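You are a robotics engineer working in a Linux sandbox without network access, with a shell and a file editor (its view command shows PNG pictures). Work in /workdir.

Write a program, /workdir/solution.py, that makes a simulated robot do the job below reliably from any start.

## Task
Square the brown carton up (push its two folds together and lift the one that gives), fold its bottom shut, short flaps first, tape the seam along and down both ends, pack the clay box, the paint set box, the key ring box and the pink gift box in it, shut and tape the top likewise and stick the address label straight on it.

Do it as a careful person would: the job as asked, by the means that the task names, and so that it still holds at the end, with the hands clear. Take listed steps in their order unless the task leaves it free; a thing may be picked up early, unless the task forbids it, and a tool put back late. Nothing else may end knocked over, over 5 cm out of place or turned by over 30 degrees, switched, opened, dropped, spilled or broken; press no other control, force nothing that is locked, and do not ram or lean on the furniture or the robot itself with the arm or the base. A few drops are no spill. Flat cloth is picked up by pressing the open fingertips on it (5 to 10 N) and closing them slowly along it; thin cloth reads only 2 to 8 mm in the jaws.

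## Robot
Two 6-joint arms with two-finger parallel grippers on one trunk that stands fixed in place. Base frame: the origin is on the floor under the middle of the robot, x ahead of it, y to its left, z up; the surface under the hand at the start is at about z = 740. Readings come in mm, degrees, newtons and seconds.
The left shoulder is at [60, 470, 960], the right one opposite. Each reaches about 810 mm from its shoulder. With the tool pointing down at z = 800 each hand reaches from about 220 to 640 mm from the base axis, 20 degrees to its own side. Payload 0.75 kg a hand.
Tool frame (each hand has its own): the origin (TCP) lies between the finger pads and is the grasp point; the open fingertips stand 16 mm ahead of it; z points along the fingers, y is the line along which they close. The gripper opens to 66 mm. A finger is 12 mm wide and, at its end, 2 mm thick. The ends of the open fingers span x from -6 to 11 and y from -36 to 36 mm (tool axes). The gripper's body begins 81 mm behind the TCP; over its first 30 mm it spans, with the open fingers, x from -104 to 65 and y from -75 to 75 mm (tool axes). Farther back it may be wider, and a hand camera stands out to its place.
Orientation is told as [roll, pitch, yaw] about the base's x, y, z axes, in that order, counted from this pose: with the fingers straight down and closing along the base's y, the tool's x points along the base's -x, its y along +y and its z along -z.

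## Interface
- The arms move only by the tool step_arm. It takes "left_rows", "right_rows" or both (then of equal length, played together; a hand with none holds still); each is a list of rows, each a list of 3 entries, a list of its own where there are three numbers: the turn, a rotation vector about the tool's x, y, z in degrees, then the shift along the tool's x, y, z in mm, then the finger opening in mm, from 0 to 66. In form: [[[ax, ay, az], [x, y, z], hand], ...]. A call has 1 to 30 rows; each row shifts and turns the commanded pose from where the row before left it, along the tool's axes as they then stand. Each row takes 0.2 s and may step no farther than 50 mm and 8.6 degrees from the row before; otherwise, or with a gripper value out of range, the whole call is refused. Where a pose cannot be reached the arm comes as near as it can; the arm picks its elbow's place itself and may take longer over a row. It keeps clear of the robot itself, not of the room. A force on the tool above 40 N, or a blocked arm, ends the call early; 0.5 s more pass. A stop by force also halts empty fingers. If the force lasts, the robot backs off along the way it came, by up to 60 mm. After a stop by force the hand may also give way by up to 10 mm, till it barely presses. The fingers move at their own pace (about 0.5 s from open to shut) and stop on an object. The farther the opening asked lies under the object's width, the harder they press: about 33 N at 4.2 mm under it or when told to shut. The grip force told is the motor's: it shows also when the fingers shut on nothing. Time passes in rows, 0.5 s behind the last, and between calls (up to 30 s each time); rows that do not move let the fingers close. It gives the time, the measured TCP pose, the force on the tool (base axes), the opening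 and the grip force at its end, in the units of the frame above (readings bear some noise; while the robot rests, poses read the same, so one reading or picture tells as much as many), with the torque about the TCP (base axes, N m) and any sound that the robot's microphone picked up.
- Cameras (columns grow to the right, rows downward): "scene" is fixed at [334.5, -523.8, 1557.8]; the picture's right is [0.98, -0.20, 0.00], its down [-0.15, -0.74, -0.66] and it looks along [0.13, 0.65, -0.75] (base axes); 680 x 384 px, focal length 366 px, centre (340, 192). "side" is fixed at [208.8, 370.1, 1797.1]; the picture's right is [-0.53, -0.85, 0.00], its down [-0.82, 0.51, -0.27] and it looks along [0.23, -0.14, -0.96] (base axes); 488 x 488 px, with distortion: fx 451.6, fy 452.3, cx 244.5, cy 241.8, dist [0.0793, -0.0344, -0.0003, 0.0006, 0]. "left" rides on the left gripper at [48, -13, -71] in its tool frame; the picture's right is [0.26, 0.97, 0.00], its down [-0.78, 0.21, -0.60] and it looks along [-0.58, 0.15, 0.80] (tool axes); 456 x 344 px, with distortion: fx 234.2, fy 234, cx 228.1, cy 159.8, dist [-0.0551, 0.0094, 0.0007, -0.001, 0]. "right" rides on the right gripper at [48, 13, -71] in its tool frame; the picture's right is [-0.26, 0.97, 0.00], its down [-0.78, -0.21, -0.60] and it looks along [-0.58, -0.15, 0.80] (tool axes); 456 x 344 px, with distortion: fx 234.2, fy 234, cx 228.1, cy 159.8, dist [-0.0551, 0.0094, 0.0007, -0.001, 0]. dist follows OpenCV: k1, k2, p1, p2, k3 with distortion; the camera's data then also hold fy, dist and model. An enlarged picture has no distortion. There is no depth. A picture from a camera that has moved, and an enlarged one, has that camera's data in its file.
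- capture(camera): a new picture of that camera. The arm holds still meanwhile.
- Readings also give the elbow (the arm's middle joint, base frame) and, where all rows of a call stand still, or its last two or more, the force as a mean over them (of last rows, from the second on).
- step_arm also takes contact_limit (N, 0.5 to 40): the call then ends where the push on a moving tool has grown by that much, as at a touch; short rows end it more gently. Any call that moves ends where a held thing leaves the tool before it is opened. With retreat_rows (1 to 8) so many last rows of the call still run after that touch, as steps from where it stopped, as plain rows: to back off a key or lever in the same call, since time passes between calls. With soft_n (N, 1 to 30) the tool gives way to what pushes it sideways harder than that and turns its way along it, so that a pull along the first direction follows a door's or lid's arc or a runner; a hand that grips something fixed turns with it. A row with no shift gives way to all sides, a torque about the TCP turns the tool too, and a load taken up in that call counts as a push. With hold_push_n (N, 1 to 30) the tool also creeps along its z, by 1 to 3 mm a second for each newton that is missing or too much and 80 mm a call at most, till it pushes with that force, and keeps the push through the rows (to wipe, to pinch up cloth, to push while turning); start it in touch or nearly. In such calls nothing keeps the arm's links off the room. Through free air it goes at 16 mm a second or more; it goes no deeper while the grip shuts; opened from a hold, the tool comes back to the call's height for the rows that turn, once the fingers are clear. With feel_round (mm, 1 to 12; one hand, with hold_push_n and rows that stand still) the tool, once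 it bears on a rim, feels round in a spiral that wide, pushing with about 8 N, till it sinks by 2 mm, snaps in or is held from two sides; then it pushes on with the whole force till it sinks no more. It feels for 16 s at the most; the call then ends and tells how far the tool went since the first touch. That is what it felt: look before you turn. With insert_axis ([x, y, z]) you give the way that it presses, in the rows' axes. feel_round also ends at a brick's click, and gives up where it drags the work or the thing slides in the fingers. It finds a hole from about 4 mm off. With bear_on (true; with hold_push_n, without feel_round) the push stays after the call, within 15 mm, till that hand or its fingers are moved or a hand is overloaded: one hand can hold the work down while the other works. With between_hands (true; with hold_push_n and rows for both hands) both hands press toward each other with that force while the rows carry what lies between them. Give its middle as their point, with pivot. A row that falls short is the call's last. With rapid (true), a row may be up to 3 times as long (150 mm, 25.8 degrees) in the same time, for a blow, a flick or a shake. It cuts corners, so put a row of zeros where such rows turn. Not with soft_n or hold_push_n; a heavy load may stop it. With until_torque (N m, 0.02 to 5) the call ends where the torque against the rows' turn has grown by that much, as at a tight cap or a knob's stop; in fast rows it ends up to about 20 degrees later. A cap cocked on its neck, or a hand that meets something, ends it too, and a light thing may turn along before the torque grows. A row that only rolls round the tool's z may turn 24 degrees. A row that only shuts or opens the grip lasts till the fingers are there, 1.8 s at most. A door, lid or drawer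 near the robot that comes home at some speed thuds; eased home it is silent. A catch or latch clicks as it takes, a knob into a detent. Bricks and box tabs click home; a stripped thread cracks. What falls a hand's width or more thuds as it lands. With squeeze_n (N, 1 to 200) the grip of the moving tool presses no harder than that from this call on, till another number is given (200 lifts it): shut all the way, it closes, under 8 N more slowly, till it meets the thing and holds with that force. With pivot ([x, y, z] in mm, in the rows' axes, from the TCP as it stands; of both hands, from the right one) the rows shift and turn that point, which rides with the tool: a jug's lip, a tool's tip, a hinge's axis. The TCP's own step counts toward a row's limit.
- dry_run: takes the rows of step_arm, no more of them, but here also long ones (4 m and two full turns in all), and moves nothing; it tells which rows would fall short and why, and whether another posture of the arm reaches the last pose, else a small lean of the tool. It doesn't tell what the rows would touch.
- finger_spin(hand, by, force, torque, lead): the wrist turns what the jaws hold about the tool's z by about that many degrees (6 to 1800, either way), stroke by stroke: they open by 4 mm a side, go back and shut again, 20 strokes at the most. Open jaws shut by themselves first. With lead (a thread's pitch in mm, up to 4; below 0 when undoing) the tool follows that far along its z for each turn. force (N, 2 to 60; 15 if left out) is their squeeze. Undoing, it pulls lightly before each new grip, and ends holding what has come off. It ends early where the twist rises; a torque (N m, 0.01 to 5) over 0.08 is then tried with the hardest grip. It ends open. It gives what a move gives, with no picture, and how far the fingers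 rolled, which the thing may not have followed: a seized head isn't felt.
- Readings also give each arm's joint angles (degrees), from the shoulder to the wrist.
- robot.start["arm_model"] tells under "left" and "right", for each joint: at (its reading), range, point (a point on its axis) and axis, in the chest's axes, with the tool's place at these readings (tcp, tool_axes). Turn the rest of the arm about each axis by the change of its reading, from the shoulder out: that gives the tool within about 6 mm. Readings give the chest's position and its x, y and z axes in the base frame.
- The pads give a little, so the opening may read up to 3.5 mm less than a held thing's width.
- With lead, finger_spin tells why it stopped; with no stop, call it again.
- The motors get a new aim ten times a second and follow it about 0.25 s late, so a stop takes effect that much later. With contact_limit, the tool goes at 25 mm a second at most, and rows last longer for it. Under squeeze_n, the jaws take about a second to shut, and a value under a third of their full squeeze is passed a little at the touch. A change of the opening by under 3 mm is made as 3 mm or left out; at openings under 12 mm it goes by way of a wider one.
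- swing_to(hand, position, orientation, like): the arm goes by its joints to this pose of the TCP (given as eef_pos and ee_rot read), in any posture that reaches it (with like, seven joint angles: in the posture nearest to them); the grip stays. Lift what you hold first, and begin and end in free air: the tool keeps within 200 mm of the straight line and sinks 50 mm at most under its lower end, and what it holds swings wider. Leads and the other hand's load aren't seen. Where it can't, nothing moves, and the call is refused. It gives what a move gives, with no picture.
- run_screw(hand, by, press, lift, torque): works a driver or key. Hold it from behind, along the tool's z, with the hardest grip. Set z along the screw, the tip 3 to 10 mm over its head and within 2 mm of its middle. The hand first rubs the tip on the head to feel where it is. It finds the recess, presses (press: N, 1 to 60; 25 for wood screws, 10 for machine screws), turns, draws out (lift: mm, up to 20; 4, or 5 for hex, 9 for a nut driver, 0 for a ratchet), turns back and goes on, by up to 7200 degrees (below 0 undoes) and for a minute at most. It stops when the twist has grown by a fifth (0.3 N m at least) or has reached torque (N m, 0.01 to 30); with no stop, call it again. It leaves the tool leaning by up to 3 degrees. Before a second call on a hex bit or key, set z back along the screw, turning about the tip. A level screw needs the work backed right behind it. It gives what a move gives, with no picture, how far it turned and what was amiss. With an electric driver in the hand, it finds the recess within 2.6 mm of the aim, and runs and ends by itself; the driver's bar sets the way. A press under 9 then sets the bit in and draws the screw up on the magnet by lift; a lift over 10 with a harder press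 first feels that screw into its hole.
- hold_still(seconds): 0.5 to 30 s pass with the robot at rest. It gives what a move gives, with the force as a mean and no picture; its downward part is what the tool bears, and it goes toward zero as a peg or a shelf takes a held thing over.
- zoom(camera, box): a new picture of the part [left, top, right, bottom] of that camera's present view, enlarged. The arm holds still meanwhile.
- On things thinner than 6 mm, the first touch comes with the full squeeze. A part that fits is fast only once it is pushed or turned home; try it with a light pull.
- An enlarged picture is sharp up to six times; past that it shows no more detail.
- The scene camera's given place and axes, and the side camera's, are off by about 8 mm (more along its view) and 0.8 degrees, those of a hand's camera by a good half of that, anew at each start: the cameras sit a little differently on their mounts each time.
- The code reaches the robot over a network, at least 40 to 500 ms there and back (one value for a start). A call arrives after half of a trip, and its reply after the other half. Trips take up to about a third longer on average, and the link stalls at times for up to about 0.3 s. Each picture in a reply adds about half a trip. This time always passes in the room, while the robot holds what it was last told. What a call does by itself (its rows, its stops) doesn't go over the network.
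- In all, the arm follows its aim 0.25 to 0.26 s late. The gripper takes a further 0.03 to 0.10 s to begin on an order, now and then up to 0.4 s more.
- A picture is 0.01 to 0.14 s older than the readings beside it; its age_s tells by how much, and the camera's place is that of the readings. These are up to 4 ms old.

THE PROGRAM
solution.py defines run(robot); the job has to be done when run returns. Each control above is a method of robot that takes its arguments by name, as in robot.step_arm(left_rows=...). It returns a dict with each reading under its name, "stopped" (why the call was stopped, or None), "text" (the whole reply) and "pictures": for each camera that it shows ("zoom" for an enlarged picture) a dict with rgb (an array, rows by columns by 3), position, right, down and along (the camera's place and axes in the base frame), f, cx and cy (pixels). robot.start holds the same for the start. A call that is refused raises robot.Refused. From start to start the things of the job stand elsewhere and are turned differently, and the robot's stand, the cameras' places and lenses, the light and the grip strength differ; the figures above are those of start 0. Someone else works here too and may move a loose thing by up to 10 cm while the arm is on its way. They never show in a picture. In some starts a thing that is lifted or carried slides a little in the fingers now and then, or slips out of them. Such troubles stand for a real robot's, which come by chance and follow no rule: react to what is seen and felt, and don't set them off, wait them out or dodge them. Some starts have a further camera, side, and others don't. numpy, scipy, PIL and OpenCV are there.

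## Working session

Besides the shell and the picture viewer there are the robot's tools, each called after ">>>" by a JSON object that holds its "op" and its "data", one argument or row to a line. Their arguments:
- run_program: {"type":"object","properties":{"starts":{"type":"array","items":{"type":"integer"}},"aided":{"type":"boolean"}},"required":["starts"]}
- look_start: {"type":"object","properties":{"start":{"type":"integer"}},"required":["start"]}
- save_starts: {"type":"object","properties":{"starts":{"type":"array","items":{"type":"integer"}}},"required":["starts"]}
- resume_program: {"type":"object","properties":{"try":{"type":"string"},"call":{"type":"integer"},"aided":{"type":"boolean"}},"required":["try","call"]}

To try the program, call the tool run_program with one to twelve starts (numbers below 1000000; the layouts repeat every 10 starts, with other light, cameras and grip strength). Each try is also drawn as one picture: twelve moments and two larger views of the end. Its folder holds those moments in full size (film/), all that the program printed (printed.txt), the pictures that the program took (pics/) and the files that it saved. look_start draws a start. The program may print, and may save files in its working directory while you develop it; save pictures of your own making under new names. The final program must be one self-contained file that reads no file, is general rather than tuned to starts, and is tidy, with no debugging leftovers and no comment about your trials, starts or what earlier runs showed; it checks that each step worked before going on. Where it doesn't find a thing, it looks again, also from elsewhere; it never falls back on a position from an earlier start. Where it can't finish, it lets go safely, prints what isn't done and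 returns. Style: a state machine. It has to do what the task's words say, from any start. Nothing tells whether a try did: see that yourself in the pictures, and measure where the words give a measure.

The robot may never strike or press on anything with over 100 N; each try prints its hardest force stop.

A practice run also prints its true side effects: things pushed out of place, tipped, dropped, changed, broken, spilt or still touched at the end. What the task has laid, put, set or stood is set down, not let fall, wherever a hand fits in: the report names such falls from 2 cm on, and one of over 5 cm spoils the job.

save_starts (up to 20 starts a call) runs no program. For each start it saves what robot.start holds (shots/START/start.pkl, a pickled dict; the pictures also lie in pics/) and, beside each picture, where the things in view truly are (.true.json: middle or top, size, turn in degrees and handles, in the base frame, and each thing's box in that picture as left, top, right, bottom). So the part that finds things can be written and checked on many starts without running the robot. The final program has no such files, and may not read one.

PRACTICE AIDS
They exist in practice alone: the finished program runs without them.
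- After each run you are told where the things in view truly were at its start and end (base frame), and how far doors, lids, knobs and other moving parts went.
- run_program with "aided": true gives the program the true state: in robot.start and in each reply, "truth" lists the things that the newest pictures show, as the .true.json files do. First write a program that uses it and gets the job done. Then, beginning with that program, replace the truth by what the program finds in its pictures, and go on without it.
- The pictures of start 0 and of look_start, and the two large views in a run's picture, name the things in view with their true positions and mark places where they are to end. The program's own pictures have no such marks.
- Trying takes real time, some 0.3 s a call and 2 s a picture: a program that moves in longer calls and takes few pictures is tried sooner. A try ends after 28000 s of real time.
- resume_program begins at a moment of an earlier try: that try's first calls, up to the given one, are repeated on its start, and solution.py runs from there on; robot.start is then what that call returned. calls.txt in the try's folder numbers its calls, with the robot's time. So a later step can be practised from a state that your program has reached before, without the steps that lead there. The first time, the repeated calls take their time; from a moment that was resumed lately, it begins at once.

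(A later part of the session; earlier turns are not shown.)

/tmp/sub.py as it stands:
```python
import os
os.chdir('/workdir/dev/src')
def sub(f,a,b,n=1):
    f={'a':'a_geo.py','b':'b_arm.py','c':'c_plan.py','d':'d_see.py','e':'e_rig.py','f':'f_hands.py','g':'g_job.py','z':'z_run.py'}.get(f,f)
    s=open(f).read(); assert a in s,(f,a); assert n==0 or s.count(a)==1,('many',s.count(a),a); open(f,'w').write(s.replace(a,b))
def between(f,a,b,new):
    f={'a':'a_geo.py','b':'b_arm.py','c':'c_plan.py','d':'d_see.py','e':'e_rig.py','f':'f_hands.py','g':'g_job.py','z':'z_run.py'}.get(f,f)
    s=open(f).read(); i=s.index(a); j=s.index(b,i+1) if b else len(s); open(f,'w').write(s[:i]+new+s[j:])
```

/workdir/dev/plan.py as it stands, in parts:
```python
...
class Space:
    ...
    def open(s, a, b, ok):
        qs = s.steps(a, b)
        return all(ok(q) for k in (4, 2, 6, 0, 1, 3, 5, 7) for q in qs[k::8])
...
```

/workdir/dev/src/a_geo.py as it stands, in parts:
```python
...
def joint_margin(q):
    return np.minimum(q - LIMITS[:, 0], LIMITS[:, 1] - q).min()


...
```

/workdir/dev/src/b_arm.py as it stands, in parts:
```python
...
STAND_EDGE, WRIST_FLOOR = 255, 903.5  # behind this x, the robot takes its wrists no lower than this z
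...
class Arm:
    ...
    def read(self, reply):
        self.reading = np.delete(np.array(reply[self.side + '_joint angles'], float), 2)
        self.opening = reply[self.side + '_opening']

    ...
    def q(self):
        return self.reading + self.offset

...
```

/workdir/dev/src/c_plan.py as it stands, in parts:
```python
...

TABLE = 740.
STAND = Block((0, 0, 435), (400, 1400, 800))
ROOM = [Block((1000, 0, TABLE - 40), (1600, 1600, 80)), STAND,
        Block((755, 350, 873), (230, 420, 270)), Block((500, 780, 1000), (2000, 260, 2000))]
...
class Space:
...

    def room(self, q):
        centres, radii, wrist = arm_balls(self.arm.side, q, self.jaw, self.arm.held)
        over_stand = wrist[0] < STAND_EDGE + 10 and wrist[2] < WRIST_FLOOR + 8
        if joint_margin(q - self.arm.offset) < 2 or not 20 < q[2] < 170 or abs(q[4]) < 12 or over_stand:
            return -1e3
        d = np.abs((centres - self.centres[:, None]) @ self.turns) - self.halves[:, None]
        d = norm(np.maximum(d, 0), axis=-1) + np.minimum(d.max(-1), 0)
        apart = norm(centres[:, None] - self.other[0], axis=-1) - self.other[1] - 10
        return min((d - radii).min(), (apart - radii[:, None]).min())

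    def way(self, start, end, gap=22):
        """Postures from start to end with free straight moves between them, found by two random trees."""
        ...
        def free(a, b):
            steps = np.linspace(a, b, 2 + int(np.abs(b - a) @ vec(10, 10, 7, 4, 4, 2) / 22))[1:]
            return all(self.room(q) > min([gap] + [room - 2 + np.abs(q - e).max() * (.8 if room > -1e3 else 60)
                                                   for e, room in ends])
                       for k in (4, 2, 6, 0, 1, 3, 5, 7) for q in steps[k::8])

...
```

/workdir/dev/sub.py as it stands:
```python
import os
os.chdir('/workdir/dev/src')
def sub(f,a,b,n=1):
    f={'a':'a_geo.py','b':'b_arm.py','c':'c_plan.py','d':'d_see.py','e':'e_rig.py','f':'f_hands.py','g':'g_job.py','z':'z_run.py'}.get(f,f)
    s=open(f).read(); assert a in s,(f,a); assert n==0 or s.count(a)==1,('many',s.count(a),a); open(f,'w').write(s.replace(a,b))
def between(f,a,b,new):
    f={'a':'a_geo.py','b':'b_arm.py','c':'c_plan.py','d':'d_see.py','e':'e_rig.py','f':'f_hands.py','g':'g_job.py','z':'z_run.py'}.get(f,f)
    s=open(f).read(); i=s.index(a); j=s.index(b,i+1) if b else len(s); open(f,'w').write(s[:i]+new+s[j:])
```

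```bash
cd /workdir; sed -n 330,394p dev/src/d_see.py; ls runs/111_start69/pics | sed -n '/^41[0-9]/p;/^43[0-9]/p'; ls runs/111_start69/film; cat dev/mos.py; awk '/STATE crease/{n++} n>=2' runs/111_start64/log.txt | grep -v "L16[3-6]" | cut -c1-170 | head -120
```

```text
    return np.array([solid(vec(*size) * vec(-.5, -.5, 0), vec(*size) * vec(.5, .5, 1))])


class Kind(NamedTuple):
    """A thing that lies flat: its shape in its colour, the height of its origin, and the headings it may have."""
    shape: np.ndarray
    colour: object
    height: float
    headings: range

    def at(self, x):
        """x: the origin's x and y, the heading, the origin's height."""
        return posed(self.shape, vec(x[0], x[1], x[3]), rot(Z, x[2]))


CLAY, PAINT, KEYS, GIFT = 'clay box', 'paint set box', 'key ring box', 'pink gift box'
LABEL, GUN, BOARD = 'address label', 'tape gun', 'board'
SIZES = {CLAY: (100, 50, 32), PAINT: (105, 40, 28), KEYS: (62, 44, 24), GIFT: (50, 50, 36), LABEL: (114, 76, .5)}
KINDS = {name: Kind(box(SIZES[name]), colour, TABLE + 9, range(0, 180, 12))
         for name, colour in ((PAINT, blue), (KEYS, green), (GIFT, pink))}
KINDS[CLAY] = Kind(np.array([solid((-50, -25, 31), (50, 25, 32))]), white_and_orange, TABLE + 9, range(0, 180, 12))
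KINDS[BOARD] = Kind(box((330, 200, 9)), kraft, TABLE, range(0, 180, 6))
KINDS[LABEL] = Kind(box(SIZES[LABEL]), white, TABLE + 75, range(-60, 61, 10))
# The gun's frame: the origin in the handle where it is gripped, x toward the roller, y toward the roll.
HANDLE, ROLLER = solid((-100, -11, -13.5), (25, 10, 13.5)), vec(190, -33.5, 0)
KINDS[GUN] = Kind(np.vstack([[HANDLE], disc(vec(85.5, 26, 25), 37)]), red, TABLE + 29, range(-60, 61, 6))
HANDLE_AND_TAPE = np.vstack([[HANDLE, [(133, 51, -24), (46, -90, 0), (0, 0, 48), (1, .5, 0)]],
                             disc(vec(85.5, 26, 24), 53.5, 48), disc(ROLLER + Z * 24, 12, 48)])


def hanging_label(x):
    """x: the held edge's x and y, the heading, the held edge's height, and by how much the free end droops."""
    edge, shape = vec(x[0], x[1], x[3]), []
    for share in (.2, .65, .95, 1.05):
        R = rot(Z, x[2]) @ rot(Y, 24 + x[4] * share)
        shape.append(posed([solid((0, -38, -.5), (28.5, 38, 0))], edge, R)[0])
        edge = edge + R[:, 0] * 28.5
    return np.array(shape)


def locate(views, name, near, reach):
    """Find a thing within reach of a point."""
    kind = KINDS[name]
    x = search(views, kind.at, [vec(*near[:2], a, kind.height) for a in kind.headings], kind.colour, reach, 7)
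    return fit(views, kind.at, x, (15, 15, 12, 3), kind.colour, (12, 8, 5, 3, 3), step=5)


def locate_carton(views, guesses):
    """Find the carton near one of several guesses, which all have the same stance."""
    stance = guesses[0].stance

    def model(x):
        return Carton(stance, *x).shape

    starts = [guess.numbers + np.eye(8)[2] * turn for guess in guesses for turn in (0, -8, 8, -18, 18)]
    spread = (15, 15, 8, 10, .1, .1, .1, .1) if stance == LYING else (15, 15, 8, 8, 20, 20, 20, 20)
    return fit(views, model, search(views, model, starts, kraft, 130, 9), spread, kraft, (16, 12, 8, 5, 3, 3))


def room_taken(name, x):
    """The block that a thing takes up; the label's includes its feeder."""
    whole = {LABEL: [solid((-57, -60, 0), (86, 60, 1))], GUN: [solid((-101, -46, 0), (206, 80, 29))]}
    return bounds(posed(whole.get(name, KINDS[name].shape), vec(x[0], x[1], x[3]), rot(Z, x[2])), x[2])


431_left.json
431_left.png
00_0s.png
01_38s.png
02_82s.png
03_131s.png
04_189s.png
05_275s.png
06_432s.png
07_596s.png
08_773s.png
09_908s.png
10_1062s.png
11_1164s.png
import sys, cv2, numpy as np, glob, os
# usage: mos.py cols width file...   (files relative to the newest run unless they exist)
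cols, w = int(sys.argv[1]), int(sys.argv[2])
run = os.environ.get('RUN')
run = glob.glob(f'/workdir/runs/{run}_*')[0] if run else sorted(glob.glob('/workdir/runs/*'), key=lambda p:int(os.path.basename(p).split('_')[0]))[-1]
fs = []
for a in sys.argv[3:]:
    g = sorted(glob.glob(a)) or sorted(glob.glob(f'{run}/{a}')) or sorted(glob.glob(f'{run}/{a}.png')) or sorted(glob.glob(f'{run}/{a}.jpg'))
    fs += g
ims = []
for f in fs:
    im = cv2.imread(f)
    if im is None: continue
    im = cv2.resize(im, (w, int(im.shape[0]*w/im.shape[1])), interpolation=cv2.INTER_AREA if im.shape[1]>w else cv2.INTER_CUBIC)
    t = os.path.basename(f)[:-4]
    if len(set(os.path.dirname(x) for x in fs))>1: t = f.split('/runs/')[-1].split('/')[0]+' '+t
    cv2.putText(im, t, (4,14), 0, 0.45, (0,0,0), 3); cv2.putText(im, t, (4,14), 0, 0.45, (0,255,255), 1)
    ims.append(im)
rows = []
for i in range(0, len(ims), cols):
    r = ims[i:i+cols]; h = max(x.shape[0] for x in r)
    r = [np.pad(x, ((0,h-x.shape[0]),(0,0),(0,0))) for x in r] + [np.zeros((h,w,3),np.uint8)]*(cols-len(r))
    rows.append(np.hstack(r))
cv2.imwrite('/workdir/pics/m.png', np.vstack(rows)); print(run, len(ims), np.vstack(rows).shape)
505 STATE crease t 944.5 tries 0
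508   L1495 l e[ 1.9 -2.2  7. ] o66.0 F[ 0 -2  7] q[87 68] r e[0.7 3.  8.1] o65.7 F[2 1 6] q[68 47]
509   L1496 l e[ 0.6 -1.6  4.3] o6.2 F[ 3 -8  1] q[88 67] r e[ 7.6 -4.5  5.1] o6.2 F[-4 -7  5] q[68 47]
510   L1498 l e[-3.1  2.3  3.9] o6.2 F[-10  20   2] q[65 78] r e[ 3.5 -1.3  4.2] o6.2 F[6 4 7] q[71 46]
511   L1501 l e[0.1 0.1 3.4] o66.0 F[  7 -14   1] q[78 66] r e[ 1.1 -0.4 -0.4] o66.0 F[11  9 -1] q[87 29]
511 STATE shut t 963.9 tries 0
517    fit 4 [420.3 -36.5 140.2  92.2 100.  -56.2 100.  -61.1] doubt [0.2 0.2 0.2 0.3] share 0.95 528
517    truth C[374.0, -95.0, 792.0] y140.0 t90 ftf=-60 Btf=-55 rtf=99 ltf=99 rw=87 Bw=92 lw=87 rbf=90
520   L1539 l e[-1.3  1.9  3.7] o0.0 F[-15   8   1] q[61 60] r e[-1.8 -0.4 -1.8] o0.0 F[-6 -4  0] q[128  35]
521   L1540 l e[0.3 2.  0.8] o0.0 F[19 -9 -3] q[61 60] r e[-0.8 -2.1 -1.3] o0.0 F[-10  -6   2] q[122  36]
523   L1544 l e[-43.6 -34.7  10.9] o0.0 F[-8 -4 11] q[60 59] r e[0.8 1.8 0.4] o0.0 F[ 3  3 11] q[107  27]
523 FAILED shut Trouble('the long flaps do not go down') 
523 STATE recover t 988.0 tries 0
524   L1931 r e[ 5.   5.5 11.3] o19.8 F[3 2 3] q[107  27]
525   L1931 r e[1.4 1.8 1.1] o20.1 F[ 6  5 -6] q[107  27]
526   L1931 r e[ 0.1  0.1 -0.1] o20.1 F[ 8  6 -6] q[111  29]
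527   L1931 r e[ 1.1 -0.  -0.3] o20.1 F[ 9  7 -5] q[113  32]
528   L1931 r e[0.1 0.3 0.5] o20.1 F[ 8  6 -4] q[115  35]
529 !! step_arm Stopped out of reach [('l', array([413.8, -47.2, 872.4])), ('r', array([ 394.5, -142.4,  949.8]))]
529   NOTE left hand out of reach, approached as far as the arm can: row 1 (row 1: the arm can't take that pose from this posture; short by 0.0 mm and 3.0 degrees)
529   L1931 l e[0. 0. 0.] o19.2 F[-5  4  4] q[60 59]
529 FAILED recover Stopped('out of reach') 
529 STATE recover t 996.1 tries 1
530   L1931 r e[-0.  -0.1  0.7] o40.0 F[ 7  4 -4] q[115  35]
531   L1931 l e[-3.2 -3.6  4.9] o37.8 F[-6  2  8] q[60 59]
532   L1931 l e[23.2 20.6 -3.7] o37.8 F[-13   6   9] q[59 62]
533   L1931 l e[ 28.5  27.4 -26. ] o38.8 F[ 13 -14   0] q[61 64]
534   L1931 l e[ 30.6  31.4 -33.1] o38.8 F[ 14 -12  -2] q[63 67]
538 STATE shut t 1012.6 tries 1
544    fit 4 [488.1  40.4 128.5  93.3 100.   82.1 100.   31.3] doubt [0.2 0.3 0.2 0.3] share 0.77 363
544    truth C[430.0, -7.0, 792.0] y129.0 t90 ftf=31 rtf=99 Btf=10 rw=87 ltf=99 Bw=92 rbf=89 fbf=90
544 STATE realign t 1017.7 tries 0
544 FAILED realign Unreachable('the left hand cannot reach [591. 134. 854.]') 
544 STATE recover t 1017.7 tries 1
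545   L1931 r e[ 0.1  1.  -2.1] o66.0 F[-7 -5 -6] q[70 93]
546   L1931 l e[ 0.3 -0.6 -1.7] o66.0 F[-7  6 -3] q[64 86]
548 STATE shut t 1026.0 tries 1
554    fit 4 [488.   40.3 128.2  93.4 100.   83.9 100.   31.3] doubt [0.2 0.3 0.1 0.3] share 0.79 434
554    truth C[430.0, -7.0, 792.0] y129.0 t90 ftf=31 Btf=10 rtf=99 ltf=99 rw=87 lw=87 Bw=92 rbf=89
554 STATE realign t 1031.1 tries 1
554 FAILED realign Unreachable('the left hand cannot reach [592. 133. 854.]') 
554 STATE recover t 1031.1 tries 1
555   L1931 r e[-1.3  2.3  0.1] o66.0 F[-2 -1  1] q[49 89]
556   L1931 l e[-1.6 -0.5 -0.7] o66.0 F[-7  4 -3] q[66 89]
558 STATE shut t 1039.4 tries 1
564    fit 4 [487.8  40.5 128.3  93.5 100.   90.3 100.   32. ] doubt [0.2 0.2 0.2 0.3] share 0.74 407
564    truth C[430.0, -7.0, 792.0] y129.0 t90 ftf=31 Btf=10 rtf=99 ltf=99 rw=87 lw=87 Bw=92 rbf=89
564 STATE realign t 1044.3 tries 2
564 FAILED realign Unreachable('the left hand cannot reach [592. 133. 854.]') 
564 STATE recover t 1044.3 tries 1
565   L1931 r e[-1.5  0.3 -0.2] o66.0 F[-11  -7  -6] q[49 89]
566   L1931 l e[-0.   1.3 -1.6] o66.0 F[-6  4 -4] q[66 89]
568 STATE shut t 1052.6 tries 1
574    fit 4 [487.9  40.4 128.3  93.4 100.   92.5 100.   31.7] doubt [0.2 0.3 0.2 0.3] share 0.82 424
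574    truth C[430.0, -7.0, 792.0] y129.0 t90 ftf=31 Btf=10 rtf=99 ltf=99 rw=87 lw=87 Bw=92 rbf=89
574 STATE realign t 1057.5 tries 3
574 FAILED realign Unreachable('the left hand cannot reach [592. 133. 854.]') 
574 STATE recover t 1057.5 tries 1
575   L1931 r e[-1.6  1.1 -1.8] o66.0 F[-10  -7  -5] q[50 89]
576   L1931 l e[-2.2  0.8 -1.6] o66.0 F[-7  5 -4] q[66 89]
578 STATE shut t 1065.7 tries 1
584    fit 4 [487.9  40.3 128.2  93.4 100.   92.5 100.   31.7] doubt [0.2 0.3 0.1 0.3] share 0.81 434
584    truth C[430.0, -7.0, 792.0] y129.0 t90 ftf=31 Btf=10 rtf=99 ltf=99 rw=87 Bw=92 lw=87 rbf=89
584 STATE realign t 1070.8 tries 4
584 FAILED realign Unreachable('the left hand cannot reach [592. 133. 854.]') 
584 STATE recover t 1070.8 tries 1
585 END C[430.0, -7.0, 792.0] y129.0 t90 clay box[513.0, 65.0, 763.0] y128.0 t0 paint set[464.0, 22.0, 761.0] y130.0 t0 key ring [470.0, 26.0, 787.0] y130.0 t0 pink gift[
586 END C[430.0, -7.0, 792.0] y129.0 t90 clay box[513.0, 65.0, 763.0] y128.0 t0 paint set[464.0, 22.0, 761.0] y130.0 t0 key ring [470.0, 26.0, 787.0] y130.0 t0 pink gift[
```

```bash
cd /workdir; grep -n "def fold_long_flaps" -A24 runs/105_start34/solution.py || grep -n "def shut" -A24 runs/105_start34/solution.py; for d in runs/111_start6[0-79]; do echo $d; grep -h "L1540\|L1544\|L1547\|L1548\|L1549\|FAILED\|truth.*\(Btf=-[56]\|Bbf=-\?[0-9] \).*[lr][tb]f=\(10\|9[5-9]\)" $d/log.txt | cut -c1-130 | head -9; done
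```

```text
1496:    def shut(self):
1497-        """Fold both long flaps down, and hand them over to the left hand alone."""
1498-        carton = self.see_carton()
1499-        first = min(carton.flaps[1], carton.flaps[3])
1500-        ready = folders(carton, first - 17, 88) if first < -25 else folders(carton, first, 62, 24)
1501-        for side, pose in zip(SIDES, ready):
1502-            self.go(side, raised(side, pose, 50, 12))
1503-        self.move_both(ready, step=12)
1504-        self.move_both(folders(carton, first, 65 if first < -25 else 50, 4), step=6)
1505-        self.move_both(*[folders(carton, angle, np.interp(angle, (-55, -24), (65, 50)), -2, min(9, 2 + (angle - first) / 3.5))
1506-                         for angle in np.append(np.arange(first + 4, 90, 4), 92)])
1507-        check(max(arm.point(TIP)[2] for arm in self.arm.values()) < carton.top + 9, 'the long flaps do not go down')
1508-        self.move(LEFT, *[folders(carton, angle)[0] for angle in range(85, 10, -10)])
1509-        self.shift(LEFT, carton.w * 20 + Z * 35)
1510-        self.expect(carton.folded(100, 40, 100, 90))
1511-        carton = self.see_carton(sides=(LEFT,))
1512-        self.go(LEFT, seam_holder(carton, 32, 88))
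1513-        self.move(LEFT, seam_holder(carton, 32, 43), seam_holder(carton, 10, 24, 5), seam_holder(carton, 0, 6, 9),
1514-                  seam_holder(carton, 0, 2, 24), step=6)
1515-        self.shift(RIGHT, ZERO, Z * 40 - carton.w * 60)
1516-        self.expect(carton.folded(100, 90, 100, 90))
1517-        check(self.left.point(TIP)[2] < carton.top + 8, 'the long flaps are not held shut')
1518-        return self.fetch_gun
1519-
1520-    # ---- taping
runs/111_start60
149    truth C[365.0, -88.0, 866.0] y-41.0 t90 fbf=-1 Bbf=-1 lbf=102 rbf=102 lw=87 Bw=92 rw=87 ftf=0
153   L1540 l e[-0.1  1.8  1.3] o0.0 F[ 14 -10   3] q[51 70] r e[ 3.   1.6 -1.7] o0.0 F[-6 -5 -1] q[100  51]
154   L1544 l e[-4.6 -2.6  3.2] o0.0 F[-11   8  12] q[57 65] r e[2.6 3.5 0.6] o0.0 F[ 5  3 13] q[103  29]
308    truth C[334.0, -32.0, 792.0] y139.0 t90 ftf=-62 Btf=-58 rw=87 Bw=92 lw=87 rbf=101 fbf=90
405    truth C[371.0, -92.0, 792.0] y140.0 t90 ftf=-61 Btf=-58 rtf=102 ltf=102 rw=87 Bw=92 lw=87 rbf=89
409   L1540 l e[ 0.6  2.5 -3.4] o0.0 F[16 -9 -3] q[63 59] r e[-1.4 -1.9 -2.2] o0.0 F[-9 -6  3] q[121  36]
411   L1544 l e[-9.6 -6.2  2.6] o0.0 F[-12   8  10] q[62 58] r e[1.  0.3 0.4] o0.0 F[ 0 -2 14] q[106  26]
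runs/111_start61
63 FAILED survey Trouble('the pink gift box is not to be seen') 
84 FAILED survey Trouble('the pink gift box is not to be seen') 
182   L1540 l e[-0.2 -1.1 -1.1] o0.0 F[ 16 -11   2] q[51 69] r e[ 0.1 -1.4 -0. ] o0.0 F[-6 -6 -1] q[99 53]
183   L1544 l e[-4.2 -5.3  2.7] o0.0 F[ 2 -1 13] q[56 64] r e[1.6 0.7 1. ] o0.0 F[ 3  1 11] q[102  32]
340    truth C[332.0, -30.0, 792.0] y142.0 t90 ftf=-61 Btf=-58 rw=87 Bw=92 lw=87 rbf=102 fbf=90
361    truth C[332.0, -24.0, 792.0] y140.0 t90 Btf=-58 ftf=-61 rw=87 Bw=92 rbf=100
382    truth C[332.0, -24.0, 792.0] y140.0 t90 Btf=-58 ftf=-61 rw=87 Bw=92 rbf=96
411    truth C[330.0, -28.0, 792.0] y141.0 t90 Btf=-58 ftf=-61 rw=87 Bw=92 rbf=95
422 FAILED take_box Trouble('the pink gift box is not to be seen') 
runs/111_start62
144   L1540 l e[-3.4 -3.6  6.5] o0.0 F[13 -9  2] q[49 70] r e[-1.2 -0.2  0.6] o0.0 F[-7 -5 -2] q[102  51]
145   L1544 l e[-10.1  -8.7   3.7] o0.0 F[ 3 -3 13] q[56 64] r e[-0.9  2.1  1.2] o0.0 F[ 1  0 10] q[105  31]
300    truth C[335.0, -34.0, 792.0] y141.0 t90 ftf=-61 Btf=-57 rw=87 Bw=92 lw=87 rbf=101 fbf=90
321    truth C[337.0, -28.0, 792.0] y140.0 t90 Btf=-57 ftf=-60 rw=87 Bw=92 rbf=97
342    truth C[336.0, -28.0, 792.0] y140.0 t90 Btf=-57 ftf=-60 rw=87 Bw=92 rbf=96
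403    truth C[371.0, -100.0, 792.0] y140.0 t90 ftf=-60 Btf=-56 rtf=101 ltf=101 rw=87 Bw=92 lw=87 rbf=89 fbf=90
407   L1540 l e[1.4 3.6 2.3] o0.0 F[ 19 -10  -2] q[58 61] r e[-2.5 -2.1 -1.1] o0.0 F[-8 -8  2] q[124  35]
409   L1544 l e[-7.7 -4.5  3. ] o0.0 F[-12   6   9] q[58 60] r e[1.2 0.1 0.4] o0.0 F[1 0 9] q[109  26]
runs/111_start63
144   L1540 l e[-6.5 -5.6 -1.4] o0.0 F[ 18 -13   2] q[50 69] r e[-2.3 -0.5 -1.4] o0.0 F[-7 -5 -2] q[102  52]
145   L1544 l e[-9.8 -6.   1. ] o0.0 F[-11   9  11] q[55 64] r e[ 0.7 -0.4  1. ] o0.0 F[ 2  1 11] q[105  31]
301    truth C[343.0, -38.0, 792.0] y144.0 t90 ftf=-61 Btf=-58 rw=87 Bw=92 lw=87 rbf=104 fbf=90
320    truth C[342.0, -32.0, 792.0] y143.0 t90 Btf=-58 ftf=-61 rw=87 Bw=92 rbf=96
338    truth C[342.0, -33.0, 792.0] y143.0 t90 Btf=-58 ftf=-61 rw=87 Bw=92 rbf=96
359 FAILED take_box Stopped('stopped in row 6 (left hand): the held thing left the tool; the commanded pose is now the measured on
425    truth C[376.0, -107.0, 792.0] y140.0 t90 ftf=-61 Btf=-58 rtf=101 ltf=101 rw=87 Bw=92 lw=87 rbf=89
429   L1540 l e[ 0.6  2.6 -1. ] o0.0 F[17 -8 -3] q[61 59] r e[-0.9 -1.9 -3. ] o0.0 F[-10  -8   3] q[123  38]
431   L1544 l e[0. 0. 0.] o0.0 F[ 1 -3  2] q[59 58] r e[0. 0. 0.] o0.0 F[-2 -2  1] q[107  28]
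runs/111_start64
144   L1540 l e[-3.9 -2.4 -1. ] o0.0 F[ 17 -12   2] q[51 70] r e[ 1.2  0.6 -0.7] o0.0 F[-6 -6 -2] q[100  52]
145   L1544 l e[-7.5 -5.8  1.1] o0.0 F[ 2 -2 11] q[56 65] r e[2.5 2.8 0.2] o0.0 F[ 4  2 12] q[104  30]
259 FAILED inspect_tape Trouble('the tape has gaps') 
273   L1540 l e[-4.2 -2.2  2. ] o0.0 F[ 2 -1  4] q[57 64] r e[-0.4  0.8 -0.8] o0.0 F[10  7 -3] q[105  32]
274   L1547 l e[-2.8 -2.4  1.9] o0.0 F[-3  3 22] q[57 64]
275   L1548 r e[ 0.4 -0.1  1.5] o0.0 F[-1  0  7] q[106  31]
276   L1549 l e[-2.9 -2.6  2.1] o0.0 F[-4  4  7] q[57 64] r e[-0.  -0.2  0.2] o0.0 F[ 0 -1  7] q[106  31]
422    truth C[337.0, -34.0, 792.0] y140.0 t90 ftf=-60 Btf=-56 rw=87 Bw=92 lw=87 rbf=103 fbf=90
441    truth C[338.0, -33.0, 792.0] y140.0 t90 Btf=-56 ftf=-60 rw=87 Bw=92 rbf=101
runs/111_start65
146    truth C[367.0, -93.0, 866.0] y-42.0 t90 fbf=-1 Bbf=-1 lbf=101 rbf=101 lw=88 Bw=91 rw=88 ftf=0
150   L1540 l e[-1.7 -1.3 -0.1] o0.0 F[ 18 -13   2] q[45 73] r e[ 1.  -0.2 -2.4] o0.0 F[-6 -6 -1] q[104  50]
151   L1544 l e[-7.1 -5.7  2. ] o0.0 F[ 7 -7 12] q[52 68] r e[1.9 1.9 0.9] o0.0 F[ 2  1 11] q[107  29]
314    truth C[351.0, -31.0, 792.0] y141.0 t90 ftf=-61 Btf=-56 rw=87 Bw=92 lw=87 rbf=100 fbf=90
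410    truth C[374.0, -73.0, 792.0] y142.0 t90 ftf=-60 Btf=-55 rtf=100 ltf=99 rw=87 Bw=92 lw=87 rbf=89 fbf=90
414   L1540 l e[ 1.2  1.7 -1.1] o0.0 F[15 -6 -4] q[70 56] r e[-1.6 -2.3 -1.5] o0.0 F[-8 -8  3] q[119  37]
416   L1544 l e[-7.2 -7.8  1.1] o0.0 F[-10   4  11] q[69 55] r e[0.5 0.7 1.1] o0.0 F[-1 -1 12] q[104  27]
runs/111_start66
144   L1540 l e[-0.3  0.6 -3.3] o0.0 F[ 18 -13   2] q[51 71] r e[-0.6 -1.  -1.9] o0.0 F[-5 -5 -1] q[102  50]
145   L1544 l e[-5.7 -4.   2.7] o0.0 F[-6  3 12] q[58 65] r e[-0.3  0.6  0.3] o0.0 F[ 1 -1 11] q[104  28]
190 FAILED tape_seam Trouble('the tape gun is not to be seen in the hand') 
217 FAILED inspect_tape Trouble('the tape has gaps') 
248   L1540 l e[1.2 1.7 2.6] o0.0 F[ 2 -2  5] q[56 66] r e[-0.  -0.7  0. ] o0.0 F[0 0 4] q[98 40]
249   L1544 l e[-4.9 -2.7  2.6] o0.0 F[ 0 -1 11] q[59 64] r e[1.3 1.9 0.9] o0.0 F[ 4  1 11] q[104  30]
400    truth C[338.0, -32.0, 792.0] y139.0 t90 ftf=-60 Btf=-57 rw=87 Bw=92 lw=87 rbf=98 fbf=90
497    truth C[374.0, -92.0, 792.0] y140.0 t90 ftf=-60 Btf=-56 rtf=101 ltf=101 rw=87 Bw=92 lw=87 rbf=89
501   L1540 l e[-2.1  4.4 -0.6] o0.0 F[17 -8 -3] q[64 59] r e[-1.5 -0.7 -2.1] o0.0 F[-8 -8  2] q[122  35]
runs/111_start67
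138    truth C[366.0, -95.0, 866.0] y-41.0 t90 fbf=-1 Bbf=-1 lbf=102 rbf=102 lw=88 Bw=91 rw=88 ftf=0
142   L1540 l e[ 0.4  1.1 -3.3] o0.0 F[ 19 -13   2] q[48 71] r e[-1.7  2.1 -0.6] o0.0 F[-7 -6 -2] q[101  51]
143   L1544 l e[-6.1 -5.8  2.9] o0.0 F[ 0 -2 12] q[54 66] r e[-0.9  4.1  0.6] o0.0 F[ 4  2 11] q[104  30]
301    truth C[331.0, -27.0, 792.0] y140.0 t90 ftf=-61 Btf=-59 rw=87 Bw=92 lw=87 rbf=101 fbf=90
321    truth C[334.0, -21.0, 792.0] y139.0 t90 Btf=-59 ftf=-61 rw=87 Bw=92 rbf=96
339    truth C[334.0, -21.0, 792.0] y139.0 t90 Btf=-59 ftf=-61 rw=87 Bw=92 rbf=95
400    truth C[374.0, -97.0, 792.0] y140.0 t90 ftf=-61 Btf=-59 rtf=102 ltf=102 rw=87 Bw=92 lw=87 fbf=90
404   L1540 l e[ 2.7  1.2 -0.5] o0.0 F[18 -9 -3] q[57 62] r e[-1.6 -1.9 -2.5] o0.0 F[-10  -7   2] q[121  36]
406   L1544 l e[-3.  -5.2  2.2] o0.0 F[-12   8   9] q[57 60] r e[ 1.3  1.1 -0.6] o0.0 F[ 1  0 11] q[106  26]
runs/111_start69
144   L1540 l e[-0.2 -0.3 -4.4] o0.0 F[ 16 -12   0] q[53 68] r e[-3.  -0.9 -3.4] o0.0 F[-6 -5 -1] q[102  51]
145   L1544 l e[-4.  -4.7  2.2] o0.0 F[-4  2 13] q[58 63] r e[-1.6  0.6  1.6] o0.0 F[ 4  1 13] q[105  30]
299    truth C[339.0, -36.0, 792.0] y141.0 t90 ftf=-62 Btf=-59 rw=87 Bw=92 lw=87 rbf=108 lbf=107
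320    truth C[339.0, -31.0, 792.0] y140.0 t90 Btf=-58 ftf=-62 rw=87 Bw=92 rbf=101
330 FAILED take_box Stopped('stopped in row 6 (left hand): the held thing left the tool; the commanded pose is now the measured on
356    truth C[338.0, -31.0, 792.0] y140.0 t90 Btf=-58 ftf=-62 rw=87 Bw=92 rbf=101
377    truth C[335.0, -35.0, 792.0] y141.0 t90 Btf=-58 ftf=-62 rw=87 Bw=92 rbf=96
416    truth C[374.0, -100.0, 792.0] y140.0 t90 ftf=-62 Btf=-58 rtf=102 ltf=102 rw=87 Bw=92 lw=87 rbf=89
420   L1540 l e[3.3 0.2 2. ] o0.0 F[18 -8 -2] q[55 62] r e[-1.7 -2.6 -2.4] o0.0 F[-9 -8  2] q[123  35]
```

```bash
cd /workdir; sed -n 1,235p dev/src/d_see.py; cat dev/off.py
```

```text
# ------------------------------------------------------------------------------------------------------ vision
# A shape is an array of solids. A solid is a slanted block: a corner and the three edges that leave it.

CORNERS = np.array([[i, j, k] for i in (0, 1) for j in (0, 1) for k in (0, 1)], float)
EDGES = np.array([(a, b) for a in CORNERS for b in CORNERS if (b - a).sum() == 1 and (b >= a).all()])


def solid(low, high):
    return np.vstack([low, np.diag(np.subtract(high, low))]).astype(float)


def posed(shape, origin, R):
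    shape = np.asarray(shape) @ R.T
    shape[:, 0] += origin
    return shape


def points_of(shape, which, where):
    return shape[which, 0] + np.einsum('nk,nkd->nd', where, shape[which, 1:])


def struck(shape, eye, points):
    """Whether the ray from the eye through each point meets the shape."""
    inverses = np.linalg.inv(shape[:, 1:])
    start = np.einsum('sd,sdk->sk', eye - shape[:, 0], inverses)[:, None]
    along = (points - eye) @ inverses + 1e-12
    a, b = -start / along, (1 - start) / along
    near, far = np.minimum(a, b).max(2), np.maximum(a, b).min(2)
    return ((near < far) & (far > 0)).any(0)


def outline(shape, eye, step):
    """Points of the shape's outline as seen from the eye: solid, place in it, outward direction."""
    which, where, along = [], [], []
    for i, block in enumerate(shape):
        for a, b in EDGES:
            edge = (b - a) @ block[1:]
            count = int(norm(edge) / step)
            if count:
                which.append(np.full(count, i))
                where.append(a + np.outer((np.arange(count) + .5) / count, b - a))
                along.append(np.tile(edge, (count, 1)))
    which, where = np.concatenate(which), np.vstack(where)
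    points = points_of(shape, which, where)
    out = np.cross(np.vstack(along), points - eye)
    out /= norm(out, axis=1)[:, None] + 1e-9
    ahead, behind = (struck(shape, eye, points + out * .3 * sign) | struck(shape, eye, points + out * 4 * sign)
                     for sign in (1, -1))
    rim = ahead != behind
    return which[rim], where[rim], np.where(ahead[:, None], -out, out)[rim]


def ramp(value, low, high):
    return np.clip((value - low) / (high - low), 0, 1)


class View:
    """A picture with its camera's place, and its colours balanced on what is grey in it."""

    def __init__(self, camera, picture):
        self.camera = camera
        self.focus = vec(picture['f'], picture.get('fy', picture['f']))
        self.centre = vec(picture['cx'], picture['cy'])
        self.lens = picture.get('dist')
        u, _, v = np.linalg.svd(np.column_stack([picture[k] for k in ('right', 'down', 'along')]))
        self.told = self.pose = Pose(np.array(picture['position'], float), u @ v)
        rgb = cv2.GaussianBlur(picture['rgb'].astype(np.float32), (0, 0), .7) + 1
        sample = rgb[::4, ::4].reshape(-1, 3)
        share = sample / sample.sum(1, keepdims=True)
        grey = (np.ptp(share, axis=1) < .085) & (sample.mean(1) > 60) & (sample.max(1) < 245)
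        if grey.mean() > .05:
            rgb /= 3 * np.median(share[grey], 0).astype(np.float32)
        self.light = rgb.mean(2)
        self.red, self.green, self.blue = np.moveaxis(rgb / (3 * self.light[..., None]), 2, 0)
        self.blind = np.zeros(self.light.shape, np.uint8)
        self.ground = np.median(sample.mean(1)[sample.mean(1) > 60])
        self.inks = {}

    def project(self, points, pose=None):
        pose = pose or self.pose
        v = (points - pose.p) @ pose.R
        xy = v[..., :2] / np.maximum(v[..., 2:], 1)
        if self.lens is not None:
            k1, k2, p1, p2, k3 = self.lens
            r2 = np.minimum((xy ** 2).sum(-1, keepdims=True), 3)
            skew = 2 * (xy[..., :1] * p2 + xy[..., 1:] * p1)
            xy = xy * (1 + r2 * (k1 + r2 * (k2 + r2 * k3)) + skew) + r2 * vec(p2, p1)
        return xy * self.focus + self.centre

    def on_plane(self, pixels, z):
        """Where the rays through these pixels come to the height z."""
        K = np.array([[self.focus[0], 0, self.centre[0]], [0, self.focus[1], self.centre[1]], [0, 0, 1]])
        xy = cv2.undistortPoints(np.asarray(pixels, float).reshape(-1, 1, 2), K, self.lens).reshape(-1, 2)
        rays = np.column_stack([xy, np.ones(len(xy))]) @ self.pose.R.T
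        return self.pose.p + rays * ((z - self.pose.p[2]) / np.minimum(rays[:, 2:], -1e-6))

    def cover(self, points):
        """Blind the part of the picture behind the hull of these points."""
        points = points[(points - self.pose.p) @ self.pose.R[:, 2] > 8]
        if len(points) > 2:
            cv2.fillConvexPoly(self.blind, cv2.convexHull(np.clip(self.project(points), -4e3, 4e3).astype(np.int32)), 1)

    def ink(self, colour):
        """How well each pixel has the colour, from 0 to 1; not a number where that cannot be told."""
        if colour not in self.inks:
            self.inks[colour] = np.where(self.blind, np.nan, colour(self)).astype(np.float32)
        return self.inks[colour]

    def sample(self, colour, pixels):
        flat = (pixels - .5).astype(np.float32).reshape(len(pixels), -1, 2)
        ink = cv2.remap(self.ink(colour), flat[..., 0], flat[..., 1], cv2.INTER_LINEAR, borderValue=np.nan)
        return ink.reshape(pixels.shape[:-1])

    def edges(self, shape, colour, reach, step):
        """For the outline's points: the colour's nearest border within `reach` mm across the outline."""
        which, where, out = outline(shape, self.pose.p, step)
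        points = points_of(shape, which, where)
        pixels = self.project(points)
        across = self.project(points + out) - pixels
        scale = norm(across, axis=1) + 1e-9
        across /= scale[:, None]
        pace = max(.5, reach * np.median(scale) / 40) if len(points) else 1
        span = int(max(reach * np.median(scale), 2.5) / pace) if len(points) else 1
        offsets = np.arange(-span - 6, span + 7) * pace
        seen = np.isfinite(self.sample(colour, pixels[:, None] + offsets[[span, span + 12], None] * across[:, None])).all(1)
        ink = self.sample(colour, pixels[:, None] + offsets[:, None] * across[:, None])
        drop = np.nan_to_num((ink[:, 3:-9] - ink[:, 9:-3]) * (ink[:, 12:] < .45) * (ink[:, :-12] > .4))
        offsets = offsets[6:-6]
        best = (drop * np.exp(-.5 * (offsets / offsets[-1]) ** 2)).argmax(1)
        peak = drop[np.arange(len(drop)), best]
        weights = np.maximum(drop - .5 * peak[:, None], 0) * (np.abs(np.arange(len(offsets)) - best[:, None]) < 6)
        borders = pixels + across * ((weights @ offsets) / (weights.sum(1) + 1e-9))[:, None]
        found = peak > .3
        return Edges(which[found], where[found], borders[found], (across / scale[:, None])[found], (seen | found).sum())


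class Edges(NamedTuple):
    which: np.ndarray
    where: np.ndarray
    pixels: np.ndarray
    across: np.ndarray  # mm outward for a pixel to the right and one down
    expected: int


class Fit(NamedTuple):
    x: np.ndarray
    doubt: np.ndarray  # how far off each number may be
    share: float  # of the outline in view, the part that lies on a border of the colour
    count: int  # the number of outline points in that part


def kraft(view):
    warm = view.red - view.blue
    return np.where((view.light < 52) & (warm < .1), np.nan, ramp(warm, .02, .14))


def search(views, model, starts, colour, reach, pace):
    """The best of the starts, each shifted in its first two numbers (x, y) over a grid."""
    ticks = np.arange(-int(reach / pace), int(reach / pace) + 1) * pace
    shifts = np.stack(np.meshgrid(ticks, ticks, [0.]), -1).reshape(-1, 1, 3)
    best = (-np.inf, None)
    for x in starts:
        shape, score = model(x), 0
        for view in views:
            which, where, out = outline(shape, view.pose.p, 2 * pace)
            points = points_of(shape, which, where) + shifts
            inside, outside = (view.sample(colour, view.project(points + out * sign * pace)) for sign in (-1, 1))
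            score = score + np.nansum(inside - .5, 1) + np.nansum(.5 - outside, 1) + np.nansum(inside * (1 - outside), 1)
        i = int(np.argmax(score))
        if score[i] > best[0]:
            best = (score[i], x + np.append(shifts[i, 0, :2], np.zeros(len(x) - 2)))
    return best[1]


def fit(views, model, x, spread, colour, reaches=(16, 9, 5, 3, 3), step=7, cameras=None, marks=None):
    """Lay the outline of model(x) on the colour's borders in all views, starting from x, which may be off by spread.

    With cameras(x), x moves the cameras too; marks() then gives further misses to make small."""
    x, spread = np.array(x, float), np.array(spread, float)
    likely = x.copy()
    cameras = cameras or (lambda _: [view.pose for view in views])

    def misses(x):
        shape = model(x)
        return np.concatenate([((view.project(points_of(shape, e.which, e.where), pose) - e.pixels) * e.across).sum(1)
                               for view, pose, e in zip(views, cameras(x), edges)] + ([marks()] if marks else []))

    for reach in reaches:
        for view, pose in zip(views, cameras(x)):
            view.pose = pose
        edges = [view.edges(model(x), colour, reach, step) for view in views]
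        miss, noise = misses(x), max(.6, reach / 5)
        slopes = np.column_stack([(misses(x + h) - miss) / 1e-3 for h in np.diag(spread * 1e-3)])
        change, pull = np.zeros(len(x)), (likely - x) / spread
        for loose in (4, 2, 1, 1, 1):
            weights = 1 / (1 + ((miss + slopes @ change) / (noise * loose)) ** 2) ** 1.5 / (3 * noise) ** 2
            normal = slopes.T @ (slopes * weights[:, None]) + np.eye(len(x))
            change = np.linalg.solve(normal, pull - slopes.T @ (weights * miss))
        x += change * spread
    for view, pose in zip(views, cameras(x)):
        view.pose = pose
    count = int((np.abs(misses(x)[:sum(len(e.which) for e in edges)]) < 2).sum())
    doubt = np.sqrt(np.diag(np.linalg.inv(normal))) * spread
    return Fit(x, doubt, count / max(1, sum(e.expected for e in edges)), count)


# ------------------------------------------------------------------------------------------ the things' shapes

LENGTH, WIDTH, CARD, FLAP = 220., 150., 3.5, 75.  # the carton inside, its card, its flaps
HINGES = (47., 50.5)  # of the short and the long flaps, from the middle of the walls


def tube(skew, upper=(0, 0, 0, 0), lower=(0, 0, 0, 0)):
    """The carton round the middle of its front wall, with x toward its left end, y out of that wall, z along the tube.

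    `skew` is 90 when it is square; the flaps (left, back, right, front) are folded inward by the angles given."""
    side = WIDTH * vec(-cos(skew), -sin(skew), 0)
    corners = [X * LENGTH / 2, X * LENGTH / 2 + side, side - X * LENGTH / 2, -X * LENGTH / 2]
    shape = []
    for i, corner in enumerate(corners):
        run, hinge = corners[(i + 1) % 4] - corner, HINGES[i % 2]
        along = unit(run)
        out = vec(-along[1], along[0], 0)
        shape.append((corner - Z * hinge, run, Z * 2 * hinge, out * CARD))
        for up, fold in ((Z, upper[i]), (-Z, lower[i])):
            face = (out * cos(fold) + up * sin(fold)) * CARD
            shape.append((corner + along * 3 + up * hinge + (out * CARD - face) / 2, run - along * 6,
                          (up * cos(fold) - out * sin(fold)) * FLAP, face))
    return np.array(shape)


LYING, UPTURNED, UPRIGHT = 'lying', 'upturned', 'upright'
WAIST = {UPTURNED: TABLE + 126, UPRIGHT: TABLE + 52.5}


"""offline helpers: load a run's recorded views"""
import glob,pickle,time,sys,itertools,os,json
exec(''.join(open(f).read() for f in sorted(glob.glob('/workdir/dev/src/[a-y]_*.py'))))
np.set_printoptions(precision=2,suppress=True,linewidth=200)
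def records(d):
    out=[]
    with open(d+'/views.pkl','rb') as f:
        while True:
            try: r=pickle.load(f)
            except EOFError: break
            out.append(r)
    return out
def rundir(run,st): return glob.glob(f'/workdir/runs/{run:03d}_start{st}')[0]
def rig_of(d):
    class Rb: start=pickle.load(open(d+'/start.pkl','rb'))
    return Rig(Rb)
def view_of(g,r):
    p=dict(r['pic']); p['rgb']=cv2.imdecode(p['rgb'],1)
    for a in g.arm.values(): a.read(r['reply'])
    v=g.prepared(View(r['camera'],p)); v.rgb=p['rgb']; v.n=r['n']; v.truth={t['name']:t for t in r['truth']}; return v
def draw(v,shapes=(),pts=(),blind=True,scale=1,step=4):
    im=np.dstack([v.light*3*c for c in (v.blue,v.green,v.red)]).clip(0,255).astype(np.uint8)
    if blind: im[v.blind>0,0]=160
    im=cv2.resize(im,None,fx=scale,fy=scale,interpolation=cv2.INTER_CUBIC)
    cols=[(0,255,0),(255,0,255),(0,255,255),(255,255,0),(0,0,255)]
    for i,sh in enumerate(shapes):
        w,wh,o=outline(sh,v.pose.p,step)
        for u in v.project(points_of(sh,w,wh))*scale:
            if np.abs(u).max()<1e4: cv2.circle(im,(int(u[0]),int(u[1])),0 if scale<1.5 else 1,cols[i%5],-1)
    for p in pts:
        u=v.project(np.asarray(p,float))*scale; cv2.drawMarker(im,(int(u[0]),int(u[1])),(0,0,255),0,8,1)
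    cv2.putText(im,f'{getattr(v,"n","")} {v.camera}',(3,12),0,.45,(0,255,255),1)
    return im
def mosaic(ims,cols,w=456,path='/workdir/pics/m.png'):
    ims=[cv2.resize(im,(w,int(im.shape[0]*w/im.shape[1])),interpolation=cv2.INTER_AREA) for im in ims]; rows=[]
    for i in range(0,len(ims),cols):
        r=ims[i:i+cols]; h=max(x.shape[0] for x in r)
        rows.append(np.hstack([np.pad(x,((0,h-x.shape[0]),(0,0),(0,0))) for x in r]+[np.zeros((h,w,3),np.uint8)]*(cols-len(r))))
    cv2.imwrite(path,np.vstack(rows))
STARTS=list(range(10))+[15,18]
def calibrated(st,run=89):
    d=rundir(run,st); g=rig_of(d); R=records(d); fn=f'/tmp/cal_{run}_{st}.pkl'
    if not os.path.exists(fn):
        V=[view_of(g,r) for r in R if r['state']=='cal']
        T={t['name']:t for r in R for t in r['truth']}['brown carton']
        x0=vec(*T['centre'][:2],T['yaw']+180,2); f=g.fit_errors(V,x0+vec(12,-15,1,0)); print(st,f.x[:3]-x0[:3],round(f.share,2),f.count,g.left.seat,g.right.seat)
        pickle.dump((g.camera_error,{h:(g.arm[h].offset,g.arm[h].seat) for h in SIDES},f.x[:3]),open(fn,'wb'))
    g.camera_error,off,g.x=pickle.load(open(fn,'rb'))
    for h in SIDES: g.arm[h].offset,g.arm[h].seat=off[h]
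    g.T={t['name']:t for r in R for t in r['truth']}
    return g,R
def truth_block(t): 
    s=vec(*t['size']); return posed([solid(-s/2,s/2)],vec(*t['centre']),rot(Z,t['yaw']))
BOXN=['clay box','paint set box','key ring box','pink gift box']
def plain(r):
    p=dict(r['pic']); p['rgb']=cv2.imdecode(p['rgb'],1); v=View(r['camera'],p); v.pose=Pose(*r['pose']); v.blind=cv2.imdecode(r['blind'],0); v.n=r['n']; v.rgb=p['rgb']; v.truth={t['name']:t for t in r['truth']}; v.tool={h:Pose(*x) for h,x in r['tool'].items()}; v.reply=r['reply']; v.state=r['state']; return v
def true_grasp(v):
    t=v.truth['red tape gun']; hand=v.tool[RIGHT]; u=hand.R.T@(vec(*t['centre'])-vec(*t['handles'][0]))
    sl=math.degrees(math.atan2(u[0],u[2])); give=math.degrees(math.atan2(-u[1],math.hypot(u[0],u[2])))-10.25
    G=Grasp(sl,0,0,give).gun.R; nip=G.T@(NIP-(hand.R.T@(vec(*t['centre'])-hand.p)-G@vec(48.5,17,0)))
    return vec(sl,nip[0],nip[2],give,nip[1])
def heat(a,lo,hi): return cv2.applyColorMap((np.nan_to_num(ramp(a,lo,hi))*255).astype(np.uint8),cv2.COLORMAP_TURBO)
```

```bash
cd /workdir/dev; cat > /tmp/e.py <<'EOF'
exec(open('/workdir/dev/sub.py').read())
sub('c','''        over_stand = wrist[0] < STAND_EDGE + 10 and wrist[2] < WRIST_FLOOR + 8
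        if joint_margin(q - self.arm.offset) < 2 or not 20 < q[2] < 170 or abs(q[4]) < 12 or over_stand:
            return -1e3
''','''        slack = min(joint_margin(q - self.arm.offset) - 2, q[2] - 20, 170 - q[2], abs(q[4]) - 12,
                    max(wrist[0] - STAND_EDGE - 10, wrist[2] - WRIST_FLOOR - 8) / 2)
''')
sub('c','''        return min((d - radii).min(), (apart - radii[:, None]).min())

    def way(self, start, end, gap=22):''','''        return min((d - radii).min(), (apart - radii[:, None]).min(), GAP + 8 * slack)

    def way(self, start, end):''')
sub('c','''            return all(self.room(q) > min([gap] + [room - 2 + np.abs(q - e).max() * (.8 if room > -1e3 else 60)
                                                   for e, room in ends])
''','''            return all(self.room(q) > min([GAP] + [room - 2 + np.abs(q - e).max() * .8 for e, room in ends])
''')
sub('c','''TABLE = 740.
''','''TABLE = 740.
GAP = 22  # kept from all things on the way through free air
''')
sub('c','''    def room(self, q):
''','''    def room(self, q):
        """The least distance from all things; a posture near a limit of the arm counts as cramped too."""
''')
EOF
python /tmp/e.py; grep -n "room(" src/*.py | grep -v "def "; grep -n "def way" -A12 src/c_plan.py
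```

```text
src/c_plan.py:68:        ends = [(q, self.room(q)) for q in (start, end)]
src/c_plan.py:72:            return all(self.room(q) > min([GAP] + [room - 2 + np.abs(q - e).max() * .8 for e, room in ends])
src/e_rig.py:118:            postures = [q for pose in poses for q in arm.postures(pose, 1, 10) if q[2] > 45 and space.room(q) > 25]
src/g_job.py:130:        return max(places, key=lambda place: min(14, self.elbow_room(chisels(place, a, aside) for a in (60, 100))))
src/g_job.py:135:        return min([self.elbow_room(opening_path(flat, goal, aside, (2, 20, 35)) + [chisels(flat, 2, aside, 7)])]
src/g_job.py:148:        self.aside = max(opened, key=lambda aside: min(room(flat, aside), 10) + aside / 30)
src/g_job.py:149:        if room(flat, self.aside) > 5 or flat.skew > 18:
src/g_job.py:153:        goal, aside = max(places, key=lambda place: min(room(*place), 16)
src/g_job.py:155:        if room(goal, aside) < room(flat, self.aside) + 3:
src/g_job.py:694:            if self.space(side, arm.jaw).room(arm.posture) > 15:
66:    def way(self, start, end):
67-        """Postures from start to end with free straight moves between them, found by two random trees."""
68-        ends = [(q, self.room(q)) for q in (start, end)]
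69-
70-        def free(a, b):
71-            steps = np.linspace(a, b, 2 + int(np.abs(b - a) @ vec(10, 10, 7, 4, 4, 2) / 22))[1:]
72-            return all(self.room(q) > min([GAP] + [room - 2 + np.abs(q - e).max() * .8 for e, room in ends])
73-                       for k in (4, 2, 6, 0, 1, 3, 5, 7) for q in steps[k::8])
74-
75-        def branch(tree, q):
76-            return min(tree, key=lambda way: np.abs(way[-1] - q).sum())
77-
78-        if free(start, end):
```

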